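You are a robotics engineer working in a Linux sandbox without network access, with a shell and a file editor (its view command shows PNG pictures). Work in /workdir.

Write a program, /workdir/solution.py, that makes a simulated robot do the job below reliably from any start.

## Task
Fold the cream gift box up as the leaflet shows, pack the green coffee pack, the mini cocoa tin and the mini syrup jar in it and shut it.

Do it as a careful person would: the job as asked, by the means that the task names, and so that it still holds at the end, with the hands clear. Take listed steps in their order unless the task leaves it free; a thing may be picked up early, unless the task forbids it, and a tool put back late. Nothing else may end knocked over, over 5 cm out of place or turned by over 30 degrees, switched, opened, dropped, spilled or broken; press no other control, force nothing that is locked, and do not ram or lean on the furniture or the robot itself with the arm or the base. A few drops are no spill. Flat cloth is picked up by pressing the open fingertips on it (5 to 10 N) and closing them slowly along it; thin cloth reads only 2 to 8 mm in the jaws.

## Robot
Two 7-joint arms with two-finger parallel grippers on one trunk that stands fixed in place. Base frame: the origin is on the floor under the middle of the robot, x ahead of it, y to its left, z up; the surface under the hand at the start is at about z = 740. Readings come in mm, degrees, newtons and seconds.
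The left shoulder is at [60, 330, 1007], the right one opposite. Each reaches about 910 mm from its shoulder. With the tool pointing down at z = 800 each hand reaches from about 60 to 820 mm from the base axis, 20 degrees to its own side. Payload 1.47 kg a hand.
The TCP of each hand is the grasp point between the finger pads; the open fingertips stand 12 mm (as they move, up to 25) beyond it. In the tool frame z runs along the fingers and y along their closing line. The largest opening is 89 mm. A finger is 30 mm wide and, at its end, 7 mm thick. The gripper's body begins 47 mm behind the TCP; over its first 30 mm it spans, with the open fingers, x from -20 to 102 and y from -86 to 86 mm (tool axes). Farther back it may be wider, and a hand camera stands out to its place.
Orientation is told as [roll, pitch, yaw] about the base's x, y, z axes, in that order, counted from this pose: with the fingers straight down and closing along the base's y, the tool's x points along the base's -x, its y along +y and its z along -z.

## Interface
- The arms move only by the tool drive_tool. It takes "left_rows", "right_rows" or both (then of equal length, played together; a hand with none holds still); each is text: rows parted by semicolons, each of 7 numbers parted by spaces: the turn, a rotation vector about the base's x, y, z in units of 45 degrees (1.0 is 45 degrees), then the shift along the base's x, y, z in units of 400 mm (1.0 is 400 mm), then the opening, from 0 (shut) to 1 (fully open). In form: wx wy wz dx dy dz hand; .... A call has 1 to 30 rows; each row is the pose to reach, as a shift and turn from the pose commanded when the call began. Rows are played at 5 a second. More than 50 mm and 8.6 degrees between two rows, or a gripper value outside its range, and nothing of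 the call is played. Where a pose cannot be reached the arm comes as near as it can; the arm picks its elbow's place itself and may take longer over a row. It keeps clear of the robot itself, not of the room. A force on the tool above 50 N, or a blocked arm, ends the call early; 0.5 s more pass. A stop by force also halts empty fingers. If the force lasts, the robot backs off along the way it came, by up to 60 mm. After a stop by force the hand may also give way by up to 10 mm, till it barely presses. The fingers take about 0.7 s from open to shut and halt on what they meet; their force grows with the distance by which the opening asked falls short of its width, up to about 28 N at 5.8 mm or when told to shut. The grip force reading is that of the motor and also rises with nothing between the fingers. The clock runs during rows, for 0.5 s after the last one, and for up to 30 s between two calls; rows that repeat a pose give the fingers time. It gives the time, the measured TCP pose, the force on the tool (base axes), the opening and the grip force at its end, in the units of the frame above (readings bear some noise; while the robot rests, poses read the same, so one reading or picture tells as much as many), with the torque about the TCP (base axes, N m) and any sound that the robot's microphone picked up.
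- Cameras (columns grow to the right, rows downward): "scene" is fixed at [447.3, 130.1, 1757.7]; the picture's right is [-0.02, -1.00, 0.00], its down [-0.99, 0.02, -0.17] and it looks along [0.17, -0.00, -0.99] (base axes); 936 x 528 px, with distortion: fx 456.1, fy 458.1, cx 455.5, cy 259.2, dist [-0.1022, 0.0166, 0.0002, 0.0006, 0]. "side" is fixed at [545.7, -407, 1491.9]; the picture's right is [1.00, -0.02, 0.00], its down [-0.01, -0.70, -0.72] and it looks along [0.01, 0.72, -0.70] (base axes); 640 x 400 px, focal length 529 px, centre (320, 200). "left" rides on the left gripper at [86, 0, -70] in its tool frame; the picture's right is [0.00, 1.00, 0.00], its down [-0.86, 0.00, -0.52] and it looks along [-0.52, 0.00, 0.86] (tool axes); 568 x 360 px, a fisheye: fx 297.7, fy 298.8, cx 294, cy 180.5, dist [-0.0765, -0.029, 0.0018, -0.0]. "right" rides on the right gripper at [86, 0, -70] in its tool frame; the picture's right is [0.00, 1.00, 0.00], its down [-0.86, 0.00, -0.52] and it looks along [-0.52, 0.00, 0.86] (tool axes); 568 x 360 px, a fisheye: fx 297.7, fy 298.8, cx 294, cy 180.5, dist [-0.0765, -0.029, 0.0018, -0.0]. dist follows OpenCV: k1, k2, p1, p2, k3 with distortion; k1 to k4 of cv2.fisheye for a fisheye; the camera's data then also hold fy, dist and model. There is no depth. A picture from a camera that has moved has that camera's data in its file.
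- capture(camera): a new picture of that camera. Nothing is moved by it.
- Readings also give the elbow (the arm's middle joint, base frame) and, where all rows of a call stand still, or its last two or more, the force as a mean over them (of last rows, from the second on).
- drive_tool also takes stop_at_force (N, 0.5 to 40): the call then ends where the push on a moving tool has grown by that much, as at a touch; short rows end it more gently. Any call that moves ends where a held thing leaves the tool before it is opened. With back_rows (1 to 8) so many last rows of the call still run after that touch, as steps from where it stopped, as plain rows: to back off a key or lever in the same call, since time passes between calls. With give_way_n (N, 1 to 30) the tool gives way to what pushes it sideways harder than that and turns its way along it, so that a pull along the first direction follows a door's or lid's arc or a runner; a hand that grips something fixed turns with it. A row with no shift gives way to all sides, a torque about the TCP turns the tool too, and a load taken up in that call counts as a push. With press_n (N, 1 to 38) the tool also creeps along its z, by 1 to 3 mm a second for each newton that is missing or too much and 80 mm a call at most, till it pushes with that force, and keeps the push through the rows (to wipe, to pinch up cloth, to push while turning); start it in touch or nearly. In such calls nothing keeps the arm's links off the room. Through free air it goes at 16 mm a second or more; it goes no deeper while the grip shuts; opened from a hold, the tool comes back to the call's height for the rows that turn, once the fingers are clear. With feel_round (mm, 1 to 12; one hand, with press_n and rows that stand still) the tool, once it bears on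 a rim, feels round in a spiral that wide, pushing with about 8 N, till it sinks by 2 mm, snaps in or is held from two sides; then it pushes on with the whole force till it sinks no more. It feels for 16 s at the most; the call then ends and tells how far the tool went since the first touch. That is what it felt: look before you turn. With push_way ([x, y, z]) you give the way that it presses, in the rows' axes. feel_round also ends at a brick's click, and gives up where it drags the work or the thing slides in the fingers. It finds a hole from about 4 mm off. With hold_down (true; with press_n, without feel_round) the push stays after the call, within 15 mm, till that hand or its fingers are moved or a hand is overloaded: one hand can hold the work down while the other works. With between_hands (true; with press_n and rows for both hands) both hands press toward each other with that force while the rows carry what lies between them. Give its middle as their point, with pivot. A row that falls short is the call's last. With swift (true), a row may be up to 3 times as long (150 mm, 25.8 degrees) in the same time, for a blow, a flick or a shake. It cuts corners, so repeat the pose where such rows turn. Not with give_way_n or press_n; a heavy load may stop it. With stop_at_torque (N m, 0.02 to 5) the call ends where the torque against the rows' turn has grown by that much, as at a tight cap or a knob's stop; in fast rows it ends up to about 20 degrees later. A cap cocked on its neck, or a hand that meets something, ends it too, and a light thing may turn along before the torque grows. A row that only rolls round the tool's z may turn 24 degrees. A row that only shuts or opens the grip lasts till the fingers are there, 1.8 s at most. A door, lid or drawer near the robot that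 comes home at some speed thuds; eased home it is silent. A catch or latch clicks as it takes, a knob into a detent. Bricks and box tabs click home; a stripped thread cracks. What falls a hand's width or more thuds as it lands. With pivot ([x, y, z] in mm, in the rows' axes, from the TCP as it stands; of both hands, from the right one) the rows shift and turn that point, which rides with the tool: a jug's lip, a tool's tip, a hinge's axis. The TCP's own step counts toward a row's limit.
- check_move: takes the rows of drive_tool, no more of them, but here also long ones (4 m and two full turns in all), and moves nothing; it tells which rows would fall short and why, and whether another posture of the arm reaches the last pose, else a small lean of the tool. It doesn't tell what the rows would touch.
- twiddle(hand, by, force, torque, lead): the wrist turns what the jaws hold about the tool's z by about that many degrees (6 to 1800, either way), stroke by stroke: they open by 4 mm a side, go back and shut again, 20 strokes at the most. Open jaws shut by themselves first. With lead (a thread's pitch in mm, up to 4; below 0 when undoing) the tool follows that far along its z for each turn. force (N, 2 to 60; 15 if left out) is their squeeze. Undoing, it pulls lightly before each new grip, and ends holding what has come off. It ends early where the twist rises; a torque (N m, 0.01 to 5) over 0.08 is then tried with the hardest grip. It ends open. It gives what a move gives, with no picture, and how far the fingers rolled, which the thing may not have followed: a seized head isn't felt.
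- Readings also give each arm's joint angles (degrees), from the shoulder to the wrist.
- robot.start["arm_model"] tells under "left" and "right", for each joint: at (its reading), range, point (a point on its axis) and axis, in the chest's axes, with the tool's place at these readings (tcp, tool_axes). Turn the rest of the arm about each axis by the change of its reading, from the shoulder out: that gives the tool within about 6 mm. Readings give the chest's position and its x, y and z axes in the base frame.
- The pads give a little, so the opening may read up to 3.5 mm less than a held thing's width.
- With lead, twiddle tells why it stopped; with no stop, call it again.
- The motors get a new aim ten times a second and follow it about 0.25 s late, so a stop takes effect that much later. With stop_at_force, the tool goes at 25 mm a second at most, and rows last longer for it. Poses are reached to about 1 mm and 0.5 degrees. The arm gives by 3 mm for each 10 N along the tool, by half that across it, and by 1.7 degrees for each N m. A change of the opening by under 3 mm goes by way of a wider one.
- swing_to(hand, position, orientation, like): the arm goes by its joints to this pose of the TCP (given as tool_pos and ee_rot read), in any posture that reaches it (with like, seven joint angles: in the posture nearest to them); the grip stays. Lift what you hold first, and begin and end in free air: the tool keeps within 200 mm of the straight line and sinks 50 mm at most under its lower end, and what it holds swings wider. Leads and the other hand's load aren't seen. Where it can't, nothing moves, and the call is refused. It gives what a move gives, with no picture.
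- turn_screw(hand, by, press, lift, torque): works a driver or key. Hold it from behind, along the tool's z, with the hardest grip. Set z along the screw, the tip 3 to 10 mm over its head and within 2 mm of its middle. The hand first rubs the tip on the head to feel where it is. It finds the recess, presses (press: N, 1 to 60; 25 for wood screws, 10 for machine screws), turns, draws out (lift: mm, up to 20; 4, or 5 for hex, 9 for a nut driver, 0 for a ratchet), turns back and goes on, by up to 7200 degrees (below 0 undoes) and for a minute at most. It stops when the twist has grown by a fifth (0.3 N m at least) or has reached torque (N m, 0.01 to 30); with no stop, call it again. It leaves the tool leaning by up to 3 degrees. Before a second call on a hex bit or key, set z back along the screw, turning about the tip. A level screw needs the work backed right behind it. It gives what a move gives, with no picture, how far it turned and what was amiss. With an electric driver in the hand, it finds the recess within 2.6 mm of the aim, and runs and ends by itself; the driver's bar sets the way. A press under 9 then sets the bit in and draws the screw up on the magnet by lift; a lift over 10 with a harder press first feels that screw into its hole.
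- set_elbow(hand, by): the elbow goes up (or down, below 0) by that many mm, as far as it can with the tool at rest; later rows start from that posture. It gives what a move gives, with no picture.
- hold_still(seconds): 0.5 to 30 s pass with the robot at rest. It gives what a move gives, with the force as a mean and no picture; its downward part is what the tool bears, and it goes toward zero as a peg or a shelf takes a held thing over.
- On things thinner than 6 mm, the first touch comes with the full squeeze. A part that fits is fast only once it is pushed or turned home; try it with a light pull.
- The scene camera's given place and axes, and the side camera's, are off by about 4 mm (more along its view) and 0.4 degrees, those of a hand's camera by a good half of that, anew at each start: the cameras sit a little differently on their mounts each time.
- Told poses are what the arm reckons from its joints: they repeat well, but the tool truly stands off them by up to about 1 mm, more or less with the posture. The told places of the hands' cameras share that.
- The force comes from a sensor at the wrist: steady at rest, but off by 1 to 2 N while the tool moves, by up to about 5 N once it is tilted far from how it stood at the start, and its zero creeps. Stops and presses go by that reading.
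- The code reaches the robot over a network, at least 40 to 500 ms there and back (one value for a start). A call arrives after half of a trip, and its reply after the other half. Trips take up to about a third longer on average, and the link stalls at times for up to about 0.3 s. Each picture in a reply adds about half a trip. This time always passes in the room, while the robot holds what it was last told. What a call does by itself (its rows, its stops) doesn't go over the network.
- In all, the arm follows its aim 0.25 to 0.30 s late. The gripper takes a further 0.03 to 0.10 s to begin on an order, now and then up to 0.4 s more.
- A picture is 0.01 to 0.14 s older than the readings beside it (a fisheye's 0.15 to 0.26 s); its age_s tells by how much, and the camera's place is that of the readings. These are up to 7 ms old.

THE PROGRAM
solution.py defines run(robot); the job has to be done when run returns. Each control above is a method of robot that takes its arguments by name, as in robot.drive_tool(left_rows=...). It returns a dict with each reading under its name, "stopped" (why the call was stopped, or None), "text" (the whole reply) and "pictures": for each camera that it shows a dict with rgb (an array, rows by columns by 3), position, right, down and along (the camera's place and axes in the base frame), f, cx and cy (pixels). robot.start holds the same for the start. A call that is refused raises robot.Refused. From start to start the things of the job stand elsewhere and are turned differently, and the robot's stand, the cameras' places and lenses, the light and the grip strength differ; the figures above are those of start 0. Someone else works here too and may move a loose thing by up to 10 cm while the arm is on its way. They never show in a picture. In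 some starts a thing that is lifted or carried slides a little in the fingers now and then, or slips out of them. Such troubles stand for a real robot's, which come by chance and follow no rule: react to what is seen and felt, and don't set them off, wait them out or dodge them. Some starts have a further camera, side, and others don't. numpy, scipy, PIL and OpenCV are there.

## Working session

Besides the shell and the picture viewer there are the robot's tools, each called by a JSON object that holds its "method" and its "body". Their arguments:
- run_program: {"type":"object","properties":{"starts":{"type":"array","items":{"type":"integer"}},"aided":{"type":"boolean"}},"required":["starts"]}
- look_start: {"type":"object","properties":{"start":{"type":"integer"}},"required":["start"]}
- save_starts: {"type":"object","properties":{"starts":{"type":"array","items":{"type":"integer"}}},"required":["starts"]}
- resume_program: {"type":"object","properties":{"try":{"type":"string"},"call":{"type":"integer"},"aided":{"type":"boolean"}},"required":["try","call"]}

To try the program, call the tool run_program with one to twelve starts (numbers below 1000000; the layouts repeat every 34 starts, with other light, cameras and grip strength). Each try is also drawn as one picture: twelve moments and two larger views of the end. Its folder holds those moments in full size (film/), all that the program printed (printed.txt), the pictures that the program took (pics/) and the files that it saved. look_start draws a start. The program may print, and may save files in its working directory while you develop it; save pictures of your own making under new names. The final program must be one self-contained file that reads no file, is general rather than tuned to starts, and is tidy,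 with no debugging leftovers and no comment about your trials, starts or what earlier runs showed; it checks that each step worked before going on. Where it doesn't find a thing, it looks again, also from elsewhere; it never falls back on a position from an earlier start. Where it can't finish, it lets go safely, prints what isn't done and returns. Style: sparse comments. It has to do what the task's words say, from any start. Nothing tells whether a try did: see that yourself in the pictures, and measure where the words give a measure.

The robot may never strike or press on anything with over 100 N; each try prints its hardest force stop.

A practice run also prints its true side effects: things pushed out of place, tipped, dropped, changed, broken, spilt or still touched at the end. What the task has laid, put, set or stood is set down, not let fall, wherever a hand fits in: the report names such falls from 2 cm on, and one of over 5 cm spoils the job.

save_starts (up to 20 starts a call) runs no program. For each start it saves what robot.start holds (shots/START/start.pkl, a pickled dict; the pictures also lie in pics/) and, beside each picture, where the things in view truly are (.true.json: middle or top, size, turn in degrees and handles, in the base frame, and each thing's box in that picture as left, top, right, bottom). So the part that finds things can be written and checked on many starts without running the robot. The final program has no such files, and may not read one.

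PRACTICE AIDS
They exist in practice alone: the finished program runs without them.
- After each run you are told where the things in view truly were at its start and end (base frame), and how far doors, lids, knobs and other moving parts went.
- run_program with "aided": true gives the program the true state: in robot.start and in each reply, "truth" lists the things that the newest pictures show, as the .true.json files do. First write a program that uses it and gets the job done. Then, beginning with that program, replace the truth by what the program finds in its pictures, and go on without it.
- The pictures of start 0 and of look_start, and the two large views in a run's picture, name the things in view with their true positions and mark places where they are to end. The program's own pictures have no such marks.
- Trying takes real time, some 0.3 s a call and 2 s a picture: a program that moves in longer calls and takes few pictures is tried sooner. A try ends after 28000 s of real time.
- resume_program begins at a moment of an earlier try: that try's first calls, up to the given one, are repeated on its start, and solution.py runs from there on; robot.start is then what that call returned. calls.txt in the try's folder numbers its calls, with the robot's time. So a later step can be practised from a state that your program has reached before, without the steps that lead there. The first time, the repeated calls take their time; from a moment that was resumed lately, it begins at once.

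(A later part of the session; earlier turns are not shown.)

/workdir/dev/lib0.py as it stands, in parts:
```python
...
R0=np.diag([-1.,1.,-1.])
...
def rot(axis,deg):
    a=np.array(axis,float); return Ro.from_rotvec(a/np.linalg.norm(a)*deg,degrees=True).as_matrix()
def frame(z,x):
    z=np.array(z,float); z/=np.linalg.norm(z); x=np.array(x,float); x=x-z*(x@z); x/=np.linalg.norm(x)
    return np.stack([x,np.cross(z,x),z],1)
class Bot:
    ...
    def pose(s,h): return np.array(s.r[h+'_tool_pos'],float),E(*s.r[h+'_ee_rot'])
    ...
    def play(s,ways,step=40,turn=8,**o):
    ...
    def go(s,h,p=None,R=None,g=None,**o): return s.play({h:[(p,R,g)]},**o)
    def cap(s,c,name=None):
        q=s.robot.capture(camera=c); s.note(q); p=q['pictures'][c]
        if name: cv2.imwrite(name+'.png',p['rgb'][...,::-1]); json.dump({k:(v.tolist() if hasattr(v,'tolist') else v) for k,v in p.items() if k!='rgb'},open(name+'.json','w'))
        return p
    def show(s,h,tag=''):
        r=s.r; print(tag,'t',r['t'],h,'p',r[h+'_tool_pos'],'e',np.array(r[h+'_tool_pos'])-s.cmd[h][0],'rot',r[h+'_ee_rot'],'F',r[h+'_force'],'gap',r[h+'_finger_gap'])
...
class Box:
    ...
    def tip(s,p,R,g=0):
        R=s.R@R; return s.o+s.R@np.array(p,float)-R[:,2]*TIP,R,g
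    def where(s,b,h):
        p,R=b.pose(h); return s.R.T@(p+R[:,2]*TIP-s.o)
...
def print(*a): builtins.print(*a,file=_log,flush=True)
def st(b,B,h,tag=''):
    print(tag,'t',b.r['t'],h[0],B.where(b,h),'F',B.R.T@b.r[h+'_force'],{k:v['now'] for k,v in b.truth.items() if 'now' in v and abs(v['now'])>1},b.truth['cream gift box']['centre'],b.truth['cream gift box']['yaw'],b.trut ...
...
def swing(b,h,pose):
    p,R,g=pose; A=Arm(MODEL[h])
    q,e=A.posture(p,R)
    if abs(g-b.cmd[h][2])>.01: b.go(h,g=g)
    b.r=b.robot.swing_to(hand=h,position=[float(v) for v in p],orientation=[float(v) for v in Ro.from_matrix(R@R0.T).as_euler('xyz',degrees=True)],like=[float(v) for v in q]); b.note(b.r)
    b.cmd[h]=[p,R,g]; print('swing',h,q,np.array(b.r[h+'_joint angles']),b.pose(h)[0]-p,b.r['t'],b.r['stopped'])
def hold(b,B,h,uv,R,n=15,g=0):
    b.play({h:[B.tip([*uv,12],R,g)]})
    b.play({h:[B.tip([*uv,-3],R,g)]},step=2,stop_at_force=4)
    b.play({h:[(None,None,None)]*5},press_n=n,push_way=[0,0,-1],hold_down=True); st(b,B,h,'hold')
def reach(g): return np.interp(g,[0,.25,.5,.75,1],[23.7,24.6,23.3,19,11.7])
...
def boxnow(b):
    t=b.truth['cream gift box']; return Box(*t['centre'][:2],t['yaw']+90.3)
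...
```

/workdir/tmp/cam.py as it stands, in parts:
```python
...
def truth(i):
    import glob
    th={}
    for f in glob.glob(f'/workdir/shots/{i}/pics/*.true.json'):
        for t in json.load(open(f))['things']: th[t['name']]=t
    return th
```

View /workdir/tmp/a.png

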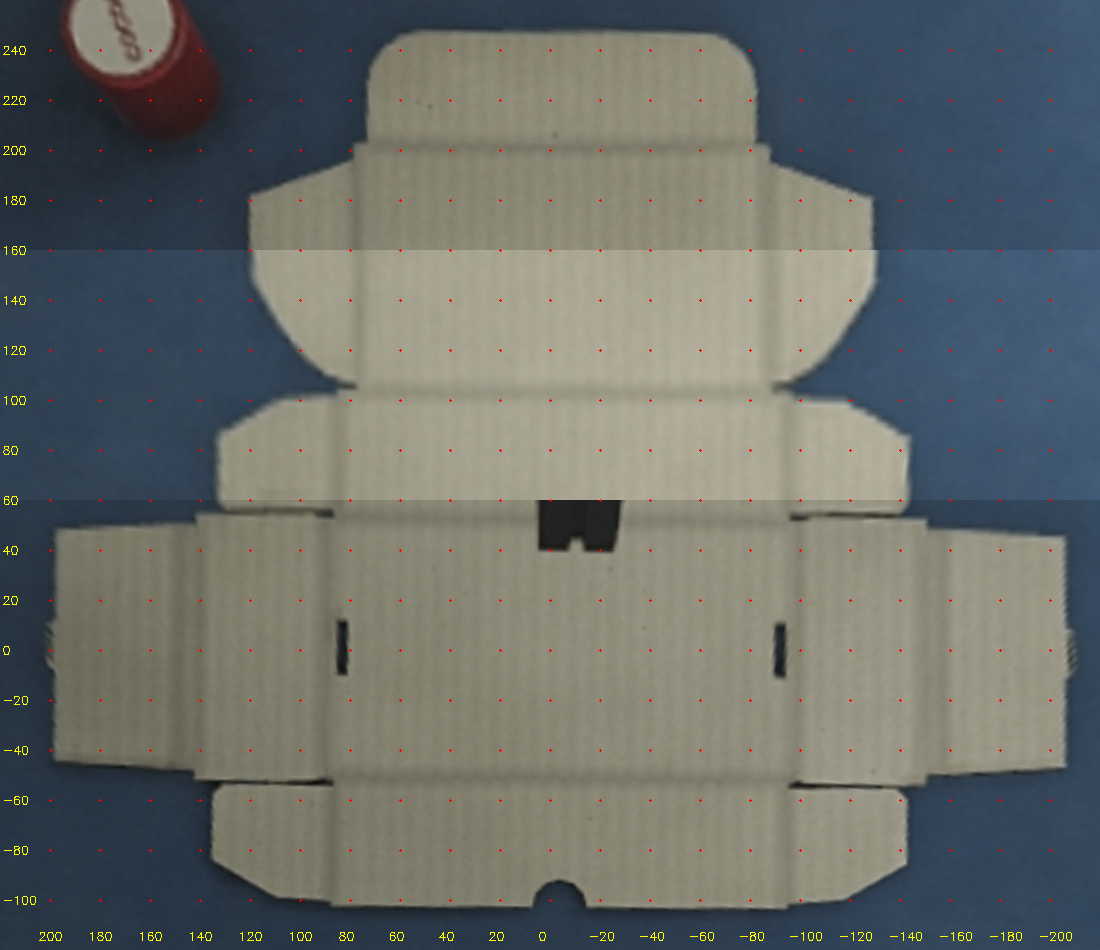

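```bash
cd /workdir; cat dev/lib0.py; cat last.sh; ls runs; cat tmp/cam.py
```

```text
import numpy as np, time, json, cv2
from scipy.spatial.transform import Rotation as Ro
np.set_printoptions(precision=1,suppress=True,linewidth=200)
R0=np.diag([-1.,1.,-1.])
def E(*a): return Ro.from_euler('xyz',a,degrees=True).as_matrix()@R0
def rot(axis,deg):
    a=np.array(axis,float); return Ro.from_rotvec(a/np.linalg.norm(a)*deg,degrees=True).as_matrix()
def frame(z,x):
    z=np.array(z,float); z/=np.linalg.norm(z); x=np.array(x,float); x=x-z*(x@z); x/=np.linalg.norm(x)
    return np.stack([x,np.cross(z,x),z],1)
class Bot:
    def __init__(s,robot):
        s.robot=robot; s.r=robot.start; s.cmd={}; s.n=0; s.truth={}
        for h in('left','right'):
            s.sync(h); s.cmd[h][2]=round(s.r[h+'_finger_gap']/88.7,2) if s.r[h+'_finger_gap']>3 else 0.
        s.note(s.r)
    def note(s,r):
        for t in r.get('truth') or []: s.truth[t['name'].replace('cream gift box ','')]=t
    def pose(s,h): return np.array(s.r[h+'_tool_pos'],float),E(*s.r[h+'_ee_rot'])
    def sync(s,h):
        g=s.cmd[h][2] if h in s.cmd else 1.
        s.cmd[h]=[*s.pose(h),g]
    def dense(s,h,way,step,turn):
        p0,Ra,g0=s.cmd[h]; out=[]
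        for p,R,g in way:
            p=p0 if p is None else np.array(p,float); R=Ra if R is None else R; g=g0 if g is None else g
            rv=Ro.from_matrix(R@Ra.T).as_rotvec(); n=int(max(np.linalg.norm(p-p0)/step,np.degrees(np.linalg.norm(rv))/turn)-1e-6)+1
            for k in range(1,n+1): out.append((p0+(p-p0)*k/n,Ro.from_rotvec(rv*k/n).as_matrix()@Ra,g))
            p0,Ra,g0=p,R,g
        return out
    def text(s,h,rows):
        p0,Ra,_=s.cmd[h]
        return ';'.join(' '.join('%.5f'%v for v in[*(Ro.from_matrix(R@Ra.T).as_rotvec(degrees=True)/45),*((p-p0)/400),g]) for p,R,g in rows)
    def play(s,ways,step=40,turn=8,**o):
        d={h:s.dense(h,w,step,turn) for h,w in ways.items()}; n=max(map(len,d.values()))
        for h in d: d[h]+=[d[h][-1]]*(n-len(d[h]))
        for i in range(0,n,30):
            s.r=r=s.robot.drive_tool(**{h+'_rows':s.text(h,d[h][i:i+30]) for h in d},**o); s.note(r)
            odd={k:v for k,v in r.items() if k not in('text','truth','pictures','t','stopped') and not k.startswith(('left_','right_','chest')) and 'joints allow' not in k and not k.startswith('stopped')}
            if odd or r['stopped']: print('   !',(r['stopped'] or '')[:70],odd)
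            for h in d:
                s.cmd[h]=list(d[h][i:i+30][-1])
                if r['stopped'] or 'press_n' in o or 'give_way_n' in o or any('out of reach' in k for k in r): s.sync(h)
            if r['stopped']: break
        return r
    def go(s,h,p=None,R=None,g=None,**o): return s.play({h:[(p,R,g)]},**o)
    def cap(s,c,name=None):
        q=s.robot.capture(camera=c); s.note(q); p=q['pictures'][c]
        if name: cv2.imwrite(name+'.png',p['rgb'][...,::-1]); json.dump({k:(v.tolist() if hasattr(v,'tolist') else v) for k,v in p.items() if k!='rgb'},open(name+'.json','w'))
        return p
    def show(s,h,tag=''):
        r=s.r; print(tag,'t',r['t'],h,'p',r[h+'_tool_pos'],'e',np.array(r[h+'_tool_pos'])-s.cmd[h][0],'rot',r[h+'_ee_rot'],'F',r[h+'_force'],'gap',r[h+'_finger_gap'])
TIP=23.7
def ang(b,*keys):
    print('     ',{k:v['now'] for k,v in b.truth.items() if 'now' in v and (abs(v['now'])>1 if not keys else k in keys)},b.truth['cream gift box']['centre'],b.truth['cream gift box']['yaw'],b.truth['cream gift box']['tilt'])
class Box:
    def __init__(s,x,y,yaw): s.o=np.array([x,y,740.]); s.R=rot([0,0,1],yaw)
    def tip(s,p,R,g=0):
        R=s.R@R; return s.o+s.R@np.array(p,float)-R[:,2]*TIP,R,g
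    def where(s,b,h):
        p,R=b.pose(h); return s.R.T@(p+R[:,2]*TIP-s.o)
X,Y,Z=np.eye(3)
import builtins
_log=open('log.txt','w')
def print(*a): builtins.print(*a,file=_log,flush=True)
def st(b,B,h,tag=''):
    print(tag,'t',b.r['t'],h[0],B.where(b,h),'F',B.R.T@b.r[h+'_force'],{k:v['now'] for k,v in b.truth.items() if 'now' in v and abs(v['now'])>1},b.truth['cream gift box']['centre'],b.truth['cream gift box']['yaw'],b.truth['cream gift box']['tilt'])
def skew(a): return np.array([[0,-a[2],a[1]],[a[2],0,-a[0]],[-a[1],a[0],0]])
class Arm:
    def __init__(s,m):
        s.a=np.array(m['axis'],float); s.a/=np.linalg.norm(s.a,axis=1)[:,None]; s.p=np.array(m['point'])+[0,0,1007.]; s.q0=np.array(m['at'])
        s.t=np.array(m['tcp'])+[0,0,1007.]; s.R=Ro.from_matrix(np.array(m['tool_axes']).T).as_matrix(); s.lim=np.array(m['range']); s.K=[skew(a) for a in s.a]
    def fk(s,q):
        R=np.eye(3); t=np.zeros(3); P=[]; A=[]
        for a,p,K,d in zip(s.a,s.p,s.K,np.radians(q-s.q0)):
            P.append(R@p+t); A.append(R@a); Q=np.eye(3)+np.sin(d)*K+(1-np.cos(d))*K@K; t=R@(p-Q@p)+t; R=R@Q
        return R@s.t+t,R@s.R,np.array(P),np.array(A)
    def ik(s,q,p,R,n=30):
        q=np.array(q,float)
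        for i in range(n):
            t,Q,P,A=s.fk(q); e=np.r_[(p-t)/300,Ro.from_matrix(R@Q.T).as_rotvec()]
            if np.abs(e).max()<3e-4: break
            J=np.vstack([np.cross(A,t-P).T/300,A.T]); d=J.T@np.linalg.solve(J@J.T+1e-4*np.eye(6),e); q+=np.degrees(d*min(1,.3/np.abs(d).max()))
        return q,np.abs(e).max()*300
    def posture(s,p,R):
        w=p-R[:,2]*247-s.p[0]; sg=np.sign(s.a[0,2]); az=np.degrees(np.arctan2(w[1],w[0])); ca=np.degrees(np.arctan2(R[1,0],R[0,0]))
        q=np.array([sg*az,20,0,100,0,60,-sg*((ca-az+180)%360-180)]); t,Q,_,_=s.fk(q); rv=Ro.from_matrix(R@Q.T).as_rotvec()
        for k in np.linspace(.1,1,10): q,e=s.ik(q,t+(p-t)*k,Ro.from_rotvec(rv*k).as_matrix()@Q)
        q[6]=(q[6]+180)%360-180
        return q,e
def swing(b,h,pose):
    p,R,g=pose; A=Arm(MODEL[h])
    q,e=A.posture(p,R)
    if abs(g-b.cmd[h][2])>.01: b.go(h,g=g)
    b.r=b.robot.swing_to(hand=h,position=[float(v) for v in p],orientation=[float(v) for v in Ro.from_matrix(R@R0.T).as_euler('xyz',degrees=True)],like=[float(v) for v in q]); b.note(b.r)
    b.cmd[h]=[p,R,g]; print('swing',h,q,np.array(b.r[h+'_joint angles']),b.pose(h)[0]-p,b.r['t'],b.r['stopped'])
def hold(b,B,h,uv,R,n=15,g=0):
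    b.play({h:[B.tip([*uv,12],R,g)]})
    b.play({h:[B.tip([*uv,-3],R,g)]},step=2,stop_at_force=4)
    b.play({h:[(None,None,None)]*5},press_n=n,push_way=[0,0,-1],hold_down=True); st(b,B,h,'hold')
def reach(g): return np.interp(g,[0,.25,.5,.75,1],[23.7,24.6,23.3,19,11.7])
def pad(B,p,R,side,g=1):
    R=B.R@R; return B.o+B.R@np.array(p,float)-R[:,2]*reach(g)-R[:,1]*side*g*44.35,R,g
def padat(b,B,h,side):
    p,R=b.pose(h); g=b.cmd[h][2]; return B.R.T@(p+R[:,2]*reach(g)+R[:,1]*side*g*44.35-B.o)
def boxnow(b):
    t=b.truth['cream gift box']; return Box(*t['centre'][:2],t['yaw']+90.3)
MODEL={'left': {'at': [-66.89, -62.67, 31.98, 135.38, 28.77, 101.67, 135.32], 'range': [[-175.0, 175.0], [-116.0, 118.0], [-175.0, 175.0], [-3.0, 181.0], [-175.0, 175.0], [-95.0, 178.0], [-175.0, 175.0]], 'point': [[60.0, 330.0, 0.0], [60.0, 330.0, 0.0], [-42.2, 90.6, 134.5], [-8.6, 98.5, 174.1], [246.7, 297.7, 310.0], [246.7, 297.7, 310.0], [301.0, 350.9, 213.0]], 'axis': [[0.0, 0.0, -1.0], [-0.9198, 0.3925, 0.0], [0.3487, 0.8171, -0.4592], [-0.6847, 0.5566, 0.4705], [-0.6977, -0.6872, -0.2025], [-0.7016, 0.7126, -0.001], [-0.0009, 0.0006, 1.0]], 'slides': [False, False, False, False, False, False, False], 'tcp': [301.1, 350.8, 63.2], 'tool_axes': [[-1.0, 0.0021, -0.0009], [0.0021, 1.0, -0.0006], [0.0009, -0.0006, -1.0]]}, 'right': {'at': [36.18, 12.6, 6.88, 90.8, -1.54, 76.71, -136.75], 'range': [[-175.0, 175.0], [-116.0, 118.0], [-175.0, 175.0], [-3.0, 181.0], [-175.0, 175.0], [-95.0, 178.0], [-175.0, 175.0]], 'point': [[60.0, -330.0, 0.0], [60.0, -330.0, 0.0], [111.6, -292.3, 285.9], [148.9, -257.2, 274.6], [406.1, -18.1, 271.1], [406.1, -18.1, 271.1], [461.5, 34.0, 174.1]], 'axis': [[0.0, 0.0, 1.0], [-0.5903, 0.8072, 0.0], [0.1761, 0.1288, 0.9759], [-0.6804, 0.7323, 0.0261], [0.7088, 0.6668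, -0.2302], [-0.6852, 0.7284, -0.0001], [-0.0001, -0.0003, -1.0]], 'slides': [False, False, False, False, False, False, False], 'tcp': [461.4, 33.9, 24.3], 'tool_axes': [[-1.0, -0.0001, 0.0001], [-0.0001, 1.0, -0.0003], [-0.0001, -0.0003, -1.0]]}}
#!/bin/bash
cd /workdir/runs; d=$(ls | sort -n | tail -1); echo $d; cd $d; cut -c1-${W:-260} log.txt | tail -${N:-80}; tail -5 printed.txt
[ $# -gt 0 ] && python3 - "$@" <<'P'
import cv2,sys,numpy as np,os
ims=[]
for n in sys.argv[1:]:
    if not os.path.exists(n+'.png'): continue
    i=cv2.imread(n+'.png')
    if i.shape[0]==360: i=i[::-1,::-1]
    if i.shape[0]==528: i=i[100:400,230:710]
    i=cv2.resize(i,(640,400)).copy(); cv2.putText(i,n,(5,20),0,.7,(0,255,255),2); ims.append(i)
if not ims: sys.exit()
c=2 if len(ims)<=4 else 3
while len(ims)%c: ims.append(ims[0]*0)
cv2.imwrite('/workdir/tmp/a.png',np.vstack([np.hstack(ims[k:k+c]) for k in range(0,len(ims),c)]))
P
true
003_start0
004_start0
005_start0
006_start0
007_start0
008_start20
009_start0
010_start0
011_start0
012_start0
013_start0
014_start0
015_start0
import numpy as np, cv2, json, pickle
def project(p, P):
    P=np.asarray(P,float); d=P-np.asarray(p['position'],float)
    x=d@np.asarray(p['right']); y=d@np.asarray(p['down']); z=d@np.asarray(p['along'])
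    fx=p['f']; fy=p.get('fy',fx); k=p.get('dist'); m=p.get('model')
    if m=='fisheye':
        r=np.hypot(x,y)+1e-9; th=np.arctan2(r,z); t2=th*th
        td=th*(1+t2*(k[0]+t2*(k[1]+t2*(k[2]+t2*k[3]))))
        a,b=x/r*td,y/r*td
    else:
        a,b=x/z,y/z
        if k is not None:
            r2=a*a+b*b; g=1+r2*(k[0]+r2*(k[1]+r2*k[4]))
            a,b=a*g+2*k[2]*a*b+k[3]*(r2+2*a*a), b*g+k[2]*(r2+2*b*b)+2*k[3]*a*b
    return np.stack([fx*a+p['cx'],fy*b+p['cy']],-1)
def ortho(p,x0,x1,y0,y1,z,res=1.0):
    X,Y=np.meshgrid(np.arange(x1,x0,-res),np.arange(y1,y0,-res),indexing='ij')
    uv=project(p,np.stack([X,Y,np.full_like(X,z)],-1)).astype(np.float32)
    return cv2.remap(p['rgb'],uv[...,0],uv[...,1],cv2.INTER_CUBIC)
def load(i): return pickle.load(open(f'/workdir/shots/{i}/start.pkl','rb'))
def truth(i):
    import glob
    th={}
    for f in glob.glob(f'/workdir/shots/{i}/pics/*.true.json'):
        for t in json.load(open(f))['things']: th[t['name']]=t
    return th
```

View /workdir/start0/pics/000_scene.png

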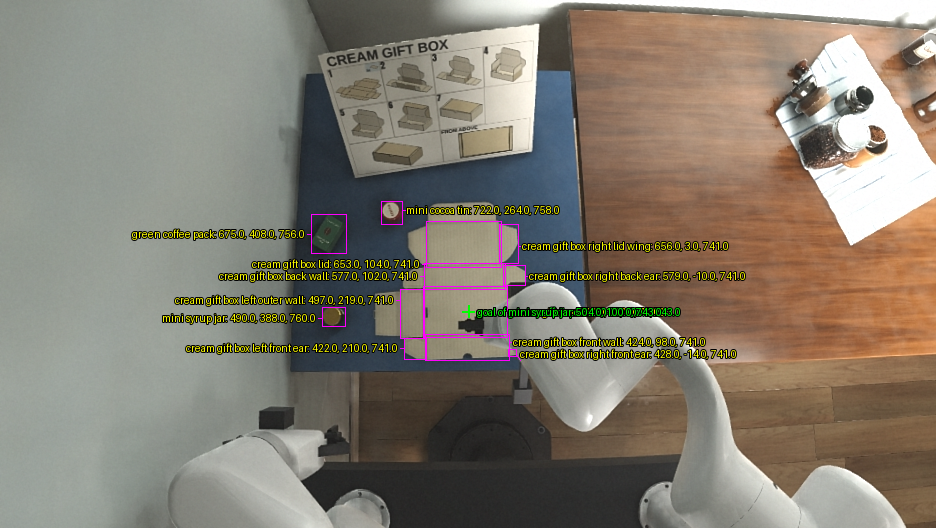

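View /workdir/start0/pics/000_side.png

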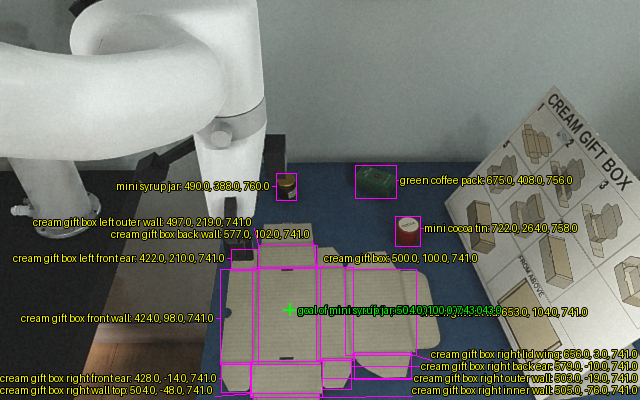

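```bash
cd /workdir
cat dev/lib0.py - > solution.py <<'E'
def run(robot):
    b=Bot(robot); B=boxnow(b)
    for k,v in b.truth.items(): print(k,{a:c for a,c in v.items() if a not in('name','box')})
    R=frame(-Z,-Y)
    swing(b,'right',B.tip([0,-226,60],R,.45))
    b.play({'right':[B.tip([0,-226,8],R,.45)]})
    b.play({'right':[B.tip([0,-226,-3],R,.45)]},step=1.5,stop_at_force=3.5); st(b,B,'right','touch')
    z=B.where(b,'right')[2]+.6
    b.play({'right':[B.tip([0,-226,z],R,.45),B.tip([0,-210,z],R,.45)]},step=3); st(b,B,'right','pushed')
    b.cap('right','a')
    b.go('right',g=0); b.show('right','closed'); st(b,B,'right')
    b.cap('right','b')
    b.play({'right':[B.tip([0,-208,z+30],R,0)]},step=5); b.show('right','up'); st(b,B,'right')
    b.cap('right','c'); b.cap('side','d'); st(b,B,'right')
E
```

```text
(no output)
```

{"method": "run_program", "body": {"starts": [0], "aided": true}}

```text
start 0: the program ran to its end; ended at 16 s after 11 calls; force stops 0; side effects: none; picture: runs/016_start0/film.png
truly, at the start (base frame, mm): cream gift box middle [500.0, 100.0, 741.0], turned -89.0 degrees; green coffee pack middle [675.0, 408.0, 756.0], turned -120.0 degrees; cream gift box inside top [504.0, 100.0, 743.0], turned -89.0 degrees; mini cocoa tin middle [722.0, 264.0, 758.0], turned 23.0 degrees; mini syrup jar middle [490.0, 388.0, 760.0], turned 74.0 degrees; cream gift box right front ear middle [428.0, -14.0, 741.0], turned to -0.0 degrees (shut 90.0, open 0.0); cream gift box right outer wall middle [503.0, -19.0, 741.0], turned to -0.0 degrees (shut 90.0, open 0.0); cream gift box front wall middle [424.0, 98.0, 741.0], turned to 0.0 degrees (shut 90.0, open 0.0); cream gift box right wall top middle [504.0, -48.0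, 741.0], turned to -0.0 degrees (shut 90.0, open 0.0); cream gift box right inner wall middle [505.0, -76.0, 741.0], turned to 0.0 degrees (shut 90.0, open 0.0); cream gift box right back ear middle [579.0, -10.0, 741.0], turned to 0.0 degrees (shut 90.0, open 0.0); cream gift box back wall middle [577.0, 102.0, 741.0], turned to -0.0 degrees (shut 90.0, open 0.0); cream gift box left front ear middle [422.0, 210.0, 741.0], turned to -0.0 degrees (shut 90.0, open 0.0); cream gift box left outer wall middle [497.0, 219.0, 741.0], turned to -0.0 degrees (shut 90.0, open 0.0); cream gift box right lid wing middle [656.0, 3.0, 741.0], turned to 0.0 degrees (shut 90.0, open 0.0); cream gift box lid middle [653.0, 104.0, 741.0], turned to -0.0 degrees (shut 90.0, open 0.0)
truly, at the end (base frame, mm): cream gift box middle [502.0, 110.0, 742.0], turned -90.0 degrees; green coffee pack middle [675.0, 408.0, 756.0], turned -120.0 degrees; cream gift box inside top [506.0, 110.0, 743.0], turned -90.0 degrees; mini cocoa tin middle [722.0, 264.0, 758.0], turned 23.0 degrees; mini syrup jar middle [490.0, 388.0, 760.0], turned 74.0 degrees; cream gift box right inner wall middle [504.0, -65.0, 742.0], turned to -0.0 degrees (shut 90.0, open 0.0); cream gift box right wall top middle [503.0, -37.0, 742.0], turned to -0.0 degrees (shut 90.0, open 0.0); cream gift box right outer wall middle [503.0, -9.0, 742.0], turned to 0.0 degrees (shut 90.0, open 0.0); cream gift box right back ear middle [579.0, -1.0, 742.0], turned to 0.0 degrees (shut 90.0, open 0.0); cream gift box right front ear middle [427.0, -2.0, 742.0], turned to -0.0 degrees (shut 90.0, open 0.0); cream gift box right lid wing middle [656.0, 11.0, 742.0], turned to 0.0 degrees (shut 90.0, open 0.0); cream gift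 box back wall middle [579.0, 111.0, 742.0], turned to 0.0 degrees (shut 90.0, open 0.0); cream gift box front wall middle [426.0, 110.0, 742.0], turned to 0.0 degrees (shut 90.0, open 0.0); cream gift box lid middle [655.0, 112.0, 742.0], turned to -0.0 degrees (shut 90.0, open 0.0); cream gift box tuck flap middle [726.0, 112.0, 742.0], turned to 0.0 degrees (shut 90.0, open 0.0); cream gift box left outer wall middle [501.0, 229.0, 742.0], turned to 0.0 degrees (shut 90.0, open 0.0)
truly, parts that move: cream gift box right front ear turns from 90 (shut) to 0 (open) degrees: -0 at the start, -0 to -0 on the way, -0 at the end; cream gift box right outer wall turns from 90 (shut) to 0 (open) degrees: -0 at the start, -0 to -0 on the way, 0 at the end; cream gift box front wall turns from 90 (shut) to 0 (open) degrees: 0 at the start, 0 to 0 on the way, 0 at the end; cream gift box right wall top turns from 90 (shut) to 0 (open) degrees: -0 at the start, -0 to -0 on the way, -0 at the end; cream gift box right inner wall turns from 90 (shut) to 0 (open) degrees: 0 at the start, 0 to 0 on the way, -0 at the end; cream gift box right back ear turns from 90 (shut) to 0 (open) degrees: 0 at the start, 0 to 0 on the way, 0 at the end; cream gift box back wall turns from 90 (shut) to 0 (open) degrees: -0 at the start, -0 to -0 on the way, 0 at the end; cream gift box left front ear turns from 90 (shut) to 0 (open) degrees: -0 at the start, -0 to -0 on the way, -0 at the end
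```

```bash
cd /workdir; W=330 ./last.sh a b c d
```

```text
016_start0
cream gift box {'centre': [500.0, 100.0, 741.0], 'size': [186.0, 103.0, 3.0], 'yaw': -89.0, 'tilt': 0, 'foot_top_z': [740.0, 743.0]}
green coffee pack {'centre': [675.0, 408.0, 756.0], 'size': [42.0, 75.0, 32.0], 'yaw': -120.0, 'tilt': 0, 'foot_top_z': [740.0, 772.0]}
inside {'top': [504.0, 100.0, 743.0], 'size': [142.0, 76.0], 'yaw': -89.0}
mini cocoa tin {'centre': [722.0, 264.0, 758.0], 'size': [44.0, 44.0, 37.0], 'yaw': 23.0, 'tilt': 0, 'foot_top_z': [740.0, 777.0]}
mini syrup jar {'centre': [490.0, 388.0, 760.0], 'size': [40.0, 40.0, 40.0], 'yaw': 74.0, 'tilt': 0, 'foot_top_z': [740.0, 780.0]}
right front ear {'centre': [428.0, -14.0, 741.0], 'handles': [[432.0, -31.0, 741.0]], 'moves': 'turns', 'axis': [-1.0, -0.03, 0.0], 'pivot': [425.0, 8.0, 741.0], 'now': -0.0, 'shut_open': [90.0, 0.0]}
right outer wall {'centre': [503.0, -19.0, 741.0], 'moves': 'turns', 'axis': [-1.0, -0.03, 0.0], 'pivot': [503.0, 7.0, 741.0], 'now': -0.0, 'shut_open': [90.0, 0.0]}
front wall {'centre': [424.0, 98.0, 741.0], 'moves': 'turns', 'axis': [-0.03, 1.0, 0.0], 'pivot': [449.0, 98.0, 741.0], 'now': 0.0, 'shut_open': [90.0, 0.0]}
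right wall top {'centre': [504.0, -48.0, 741.0], 'moves': 'turns', 'axis': [-1.0, -0.03, 0.0], 'pivot': [504.0, -44.0, 741.0], 'now': -0.0, 'shut_open': [90.0, 0.0]}
right inner wall {'centre': [505.0, -76.0, 741.0], 'handles': [[505.0, -93.0, 741.0]], 'moves': 'turns', 'axis': [-1.0, -0.03, 0.0], 'pivot': [504.0, -51.0, 741.0], 'now': 0.0, 'shut_open': [90.0, 0.0]}
right back ear {'centre': [579.0, -10.0, 741.0], 'handles': [[575.0, -28.0, 741.0]], 'moves': 'turns', 'axis': [-1.0, -0.03, 0.0], 'pivot': [580.0, 12.0, 741.0], 'now': 0.0, 'shut_open': [90.0, 0.0]}
back wall {'centre': [577.0, 102.0, 741.0], 'moves': 'turns', 'axis': [0.03, -1.0, 0.0], 'pivot': [552.0, 101.0, 741.0], 'now': -0.0, 'shut_open': [90.0, 0.0]}
left front ear {'centre': [422.0, 210.0, 741.0], 'handles': [[425.0, 227.0, 741.0]], 'moves': 'turns', 'axis': [1.0, 0.03, 0.0], 'pivot': [420.0, 188.0, 741.0], 'now': -0.0, 'shut_open': [90.0, 0.0]}
left outer wall {'centre': [497.0, 219.0, 741.0], 'moves': 'turns', 'axis': [1.0, 0.03, 0.0], 'pivot': [498.0, 193.0, 741.0], 'now': -0.0, 'shut_open': [90.0, 0.0]}
right lid wing {'centre': [656.0, 3.0, 741.0], 'handles': [[667.0, -12.0, 741.0]], 'moves': 'turns', 'axis': [-1.0, -0.03, 0.0], 'pivot': [653.0, 22.0, 741.0], 'now': 0.0, 'shut_open': [90.0, 0.0]}
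lid {'centre': [653.0, 104.0, 741.0], 'moves': 'turns', 'axis': [0.03, -1.0, 0.0], 'pivot': [603.0, 102.0, 741.0], 'now': -0.0, 'shut_open': [90.0, 0.0]}
swing right [ 24.6  15.4   0.  123.    0.   41.5 113.3] [ 25.5  15.5  -0.9 123.    0.6  41.5 112.7] [ 0.3 -0.3 -0.3] 6.9 None
   ! stopped in row 8 (right hand): the force on the tool changed by as muc {}
touch t 10.0 r [   0.  -225.8    0.4] F [-0.4  0.   0.9] {} [500.0, 100.0, 741.0] -89.0 0
pushed t 12.0 r [   0.3 -209.6    0.7] F [-0.4 -0.3  0. ] {} [501.0, 106.0, 741.0] -89.0 0
closed t 13.3 right p [505.1, -110.0, 764.3] e [ 0.3 -0.1 -0.4] rot [0.1, -0.1, 91.0] F [0.0, 0.0, 0.1] gap 0.0
 t 13.3 r [   0.3 -210.     0.6] F [0.  0.  0.1] {} [502.0, 110.0, 742.0] -90.0 0
up t 15.4 right p [504.2, -108.0, 794.9] e [-0.5 -0.1  0.2] rot [0.0, -0.1, 91.0] F [0.0, 0.0, 0.2] gap 0.0
 t 15.4 r [  -0.5 -208.    31.2] F [0.  0.  0.2] {} [502.0, 110.0, 742.0] -90.0 0
 t 15.4 r [  -0.5 -208.    31.2] F [0.  0.  0.2] {} [502.0, 110.0, 742.0] -90.0 0
```

View /workdir/tmp/a.png

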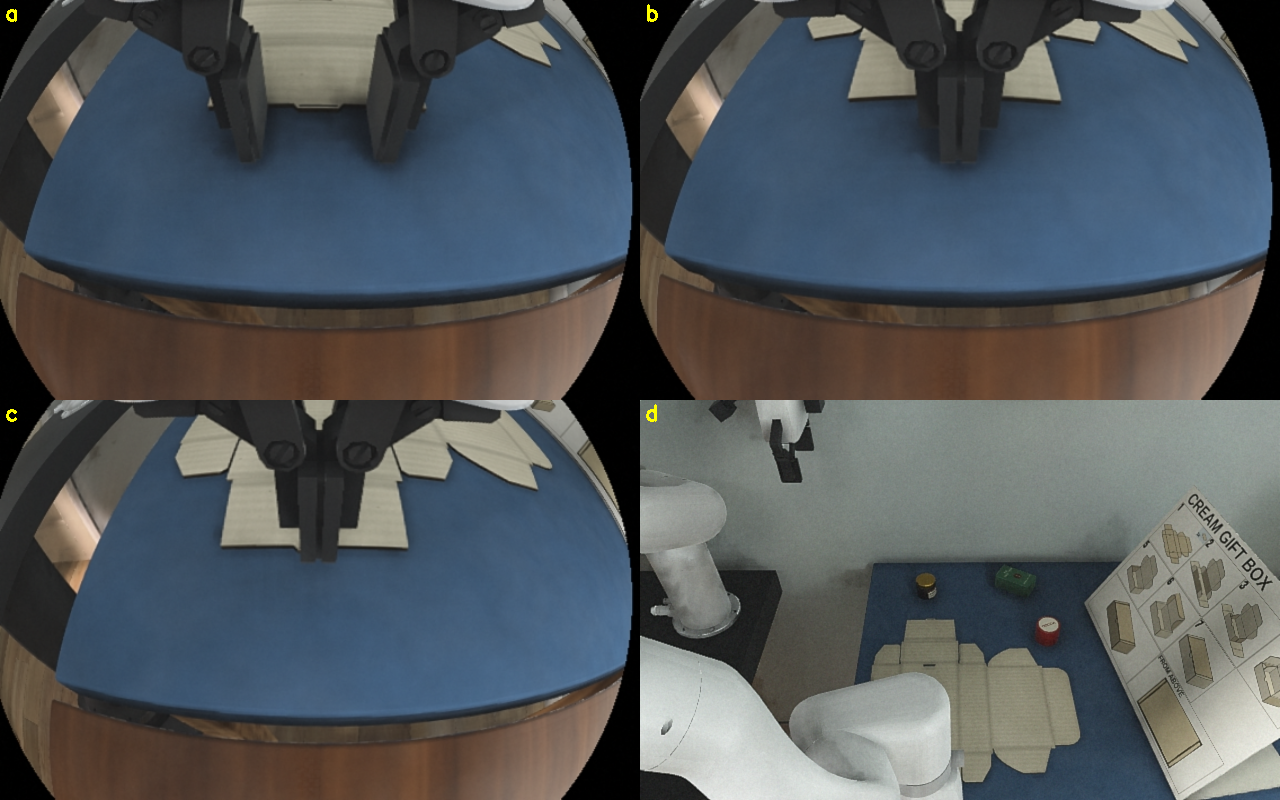

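```bash
cd /workdir; cat >> dev/lib0.py <<'E'
def at(B,p,R,q,g):
    R=B.R@R; return B.o+B.R@np.array(p,float)-R@np.array(q,float),R,g
def whereq(b,B,h,q):
    p,R=b.pose(h); return B.R.T@(p+R@np.array(q,float)-B.o)
def corner(x,side,g): return np.array([x,side*g*44.35,reach(g)])
def drop(R,q,side,g):
    C=[corner(x,side,g)+[0,side*t,0] for x in(-15,15) for t in(0,6)]
    return (R@np.array(q))[2]-min((R@c)[2] for c in C)
E
cat dev/lib0.py - > solution.py <<'E'
def run(robot):
    b=Bot(robot); B=boxnow(b)
    Rv=frame(-Z,-Y); side=int(np.sign(-(Rv[:,1]@X))); g=.7
    def ori(lean,yaw,roll): return rot(Y,-lean)@rot(Z,yaw)@rot(X,roll)@Rv
    c1=corner(-15,side,g); c2=corner(15,side,g)   # c1 is the left corner
    R=ori(5,-8,0)
    swing(b,'right',at(B,[-112,-15,60],R,c1,g))
    RL=rot(X,-35)@rot(Z,-75)@R0
    swing(b,'left',B.tip([10,30,80],RL,0))
    hold(b,B,'left',(10,30),RL,25)
    b.play({'right':[at(B,[-110,-15,8],R,c1,g)]})
    b.play({'right':[at(B,[-110,-15,-3],R,c1,g)]},step=1.5,stop_at_force=3.5)
    z=whereq(b,B,'right',c1)[2]; print('touch',z,drop(R,c1,side,g),b.r['right_force']); z0=z-drop(R,c1,side,g)
    b.play({'right':[at(B,[-90,-15,z],R,c1,g)]},step=1.,stop_at_force=4)
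    u=whereq(b,B,'right',c1)[0]; print('edge',whereq(b,B,'right',c1),b.r['right_force'])
    def rep(t): print(t,whereq(b,B,'right',c1),whereq(b,B,'right',c2),'F',b.r['right_force'],b.r['left_force'],b.truth['front wall']['now'],b.truth['cream gift box']['centre'],b.truth['cream gift box']['yaw'])
    b.play({'right':[at(B,[u+1.5,-15,z],R,c1,g)]},step=1); rep('load')
    w=[]
    for k in(.25,.5,.75,1):
        R=ori(5,-8,14*k); w.append(at(B,[u+1.5+.6*k*k,-15,z0+drop(R,c1,side,g)],R,c1,g))
    b.play({'right':w}); rep('roll'); b.cap('right','a')
    h=z0+drop(R,c1,side,g)
    R=ori(5,0,14); b.play({'right':[at(B,[u+2.1,-15,z0+drop(R,c1,side,g)],R,c1,g)]},turn=3); rep('flat')
    w=[]
    for k in(.25,.5,.75,1):
        R=ori(5+20*k,6*k,14); w.append(at(B,[u+2.6+2*k,-44,z0+drop(R,c2,side,g)],R,c2,g))
    b.play({'right':w}); rep('lean'); b.cap('right','b')
    R=ori(35,0,0); b.play({'right':[at(B,[u+10,-44,z0+.5+drop(R,c2,side,g)],R,c2,g)]},turn=4); rep('under'); b.cap('right','c')
    b.play({'right':[at(B,[u+25,-44,10],R,c2,g)]},step=4); rep('push'); b.cap('right','d')
E
```

```text
(no output)
```

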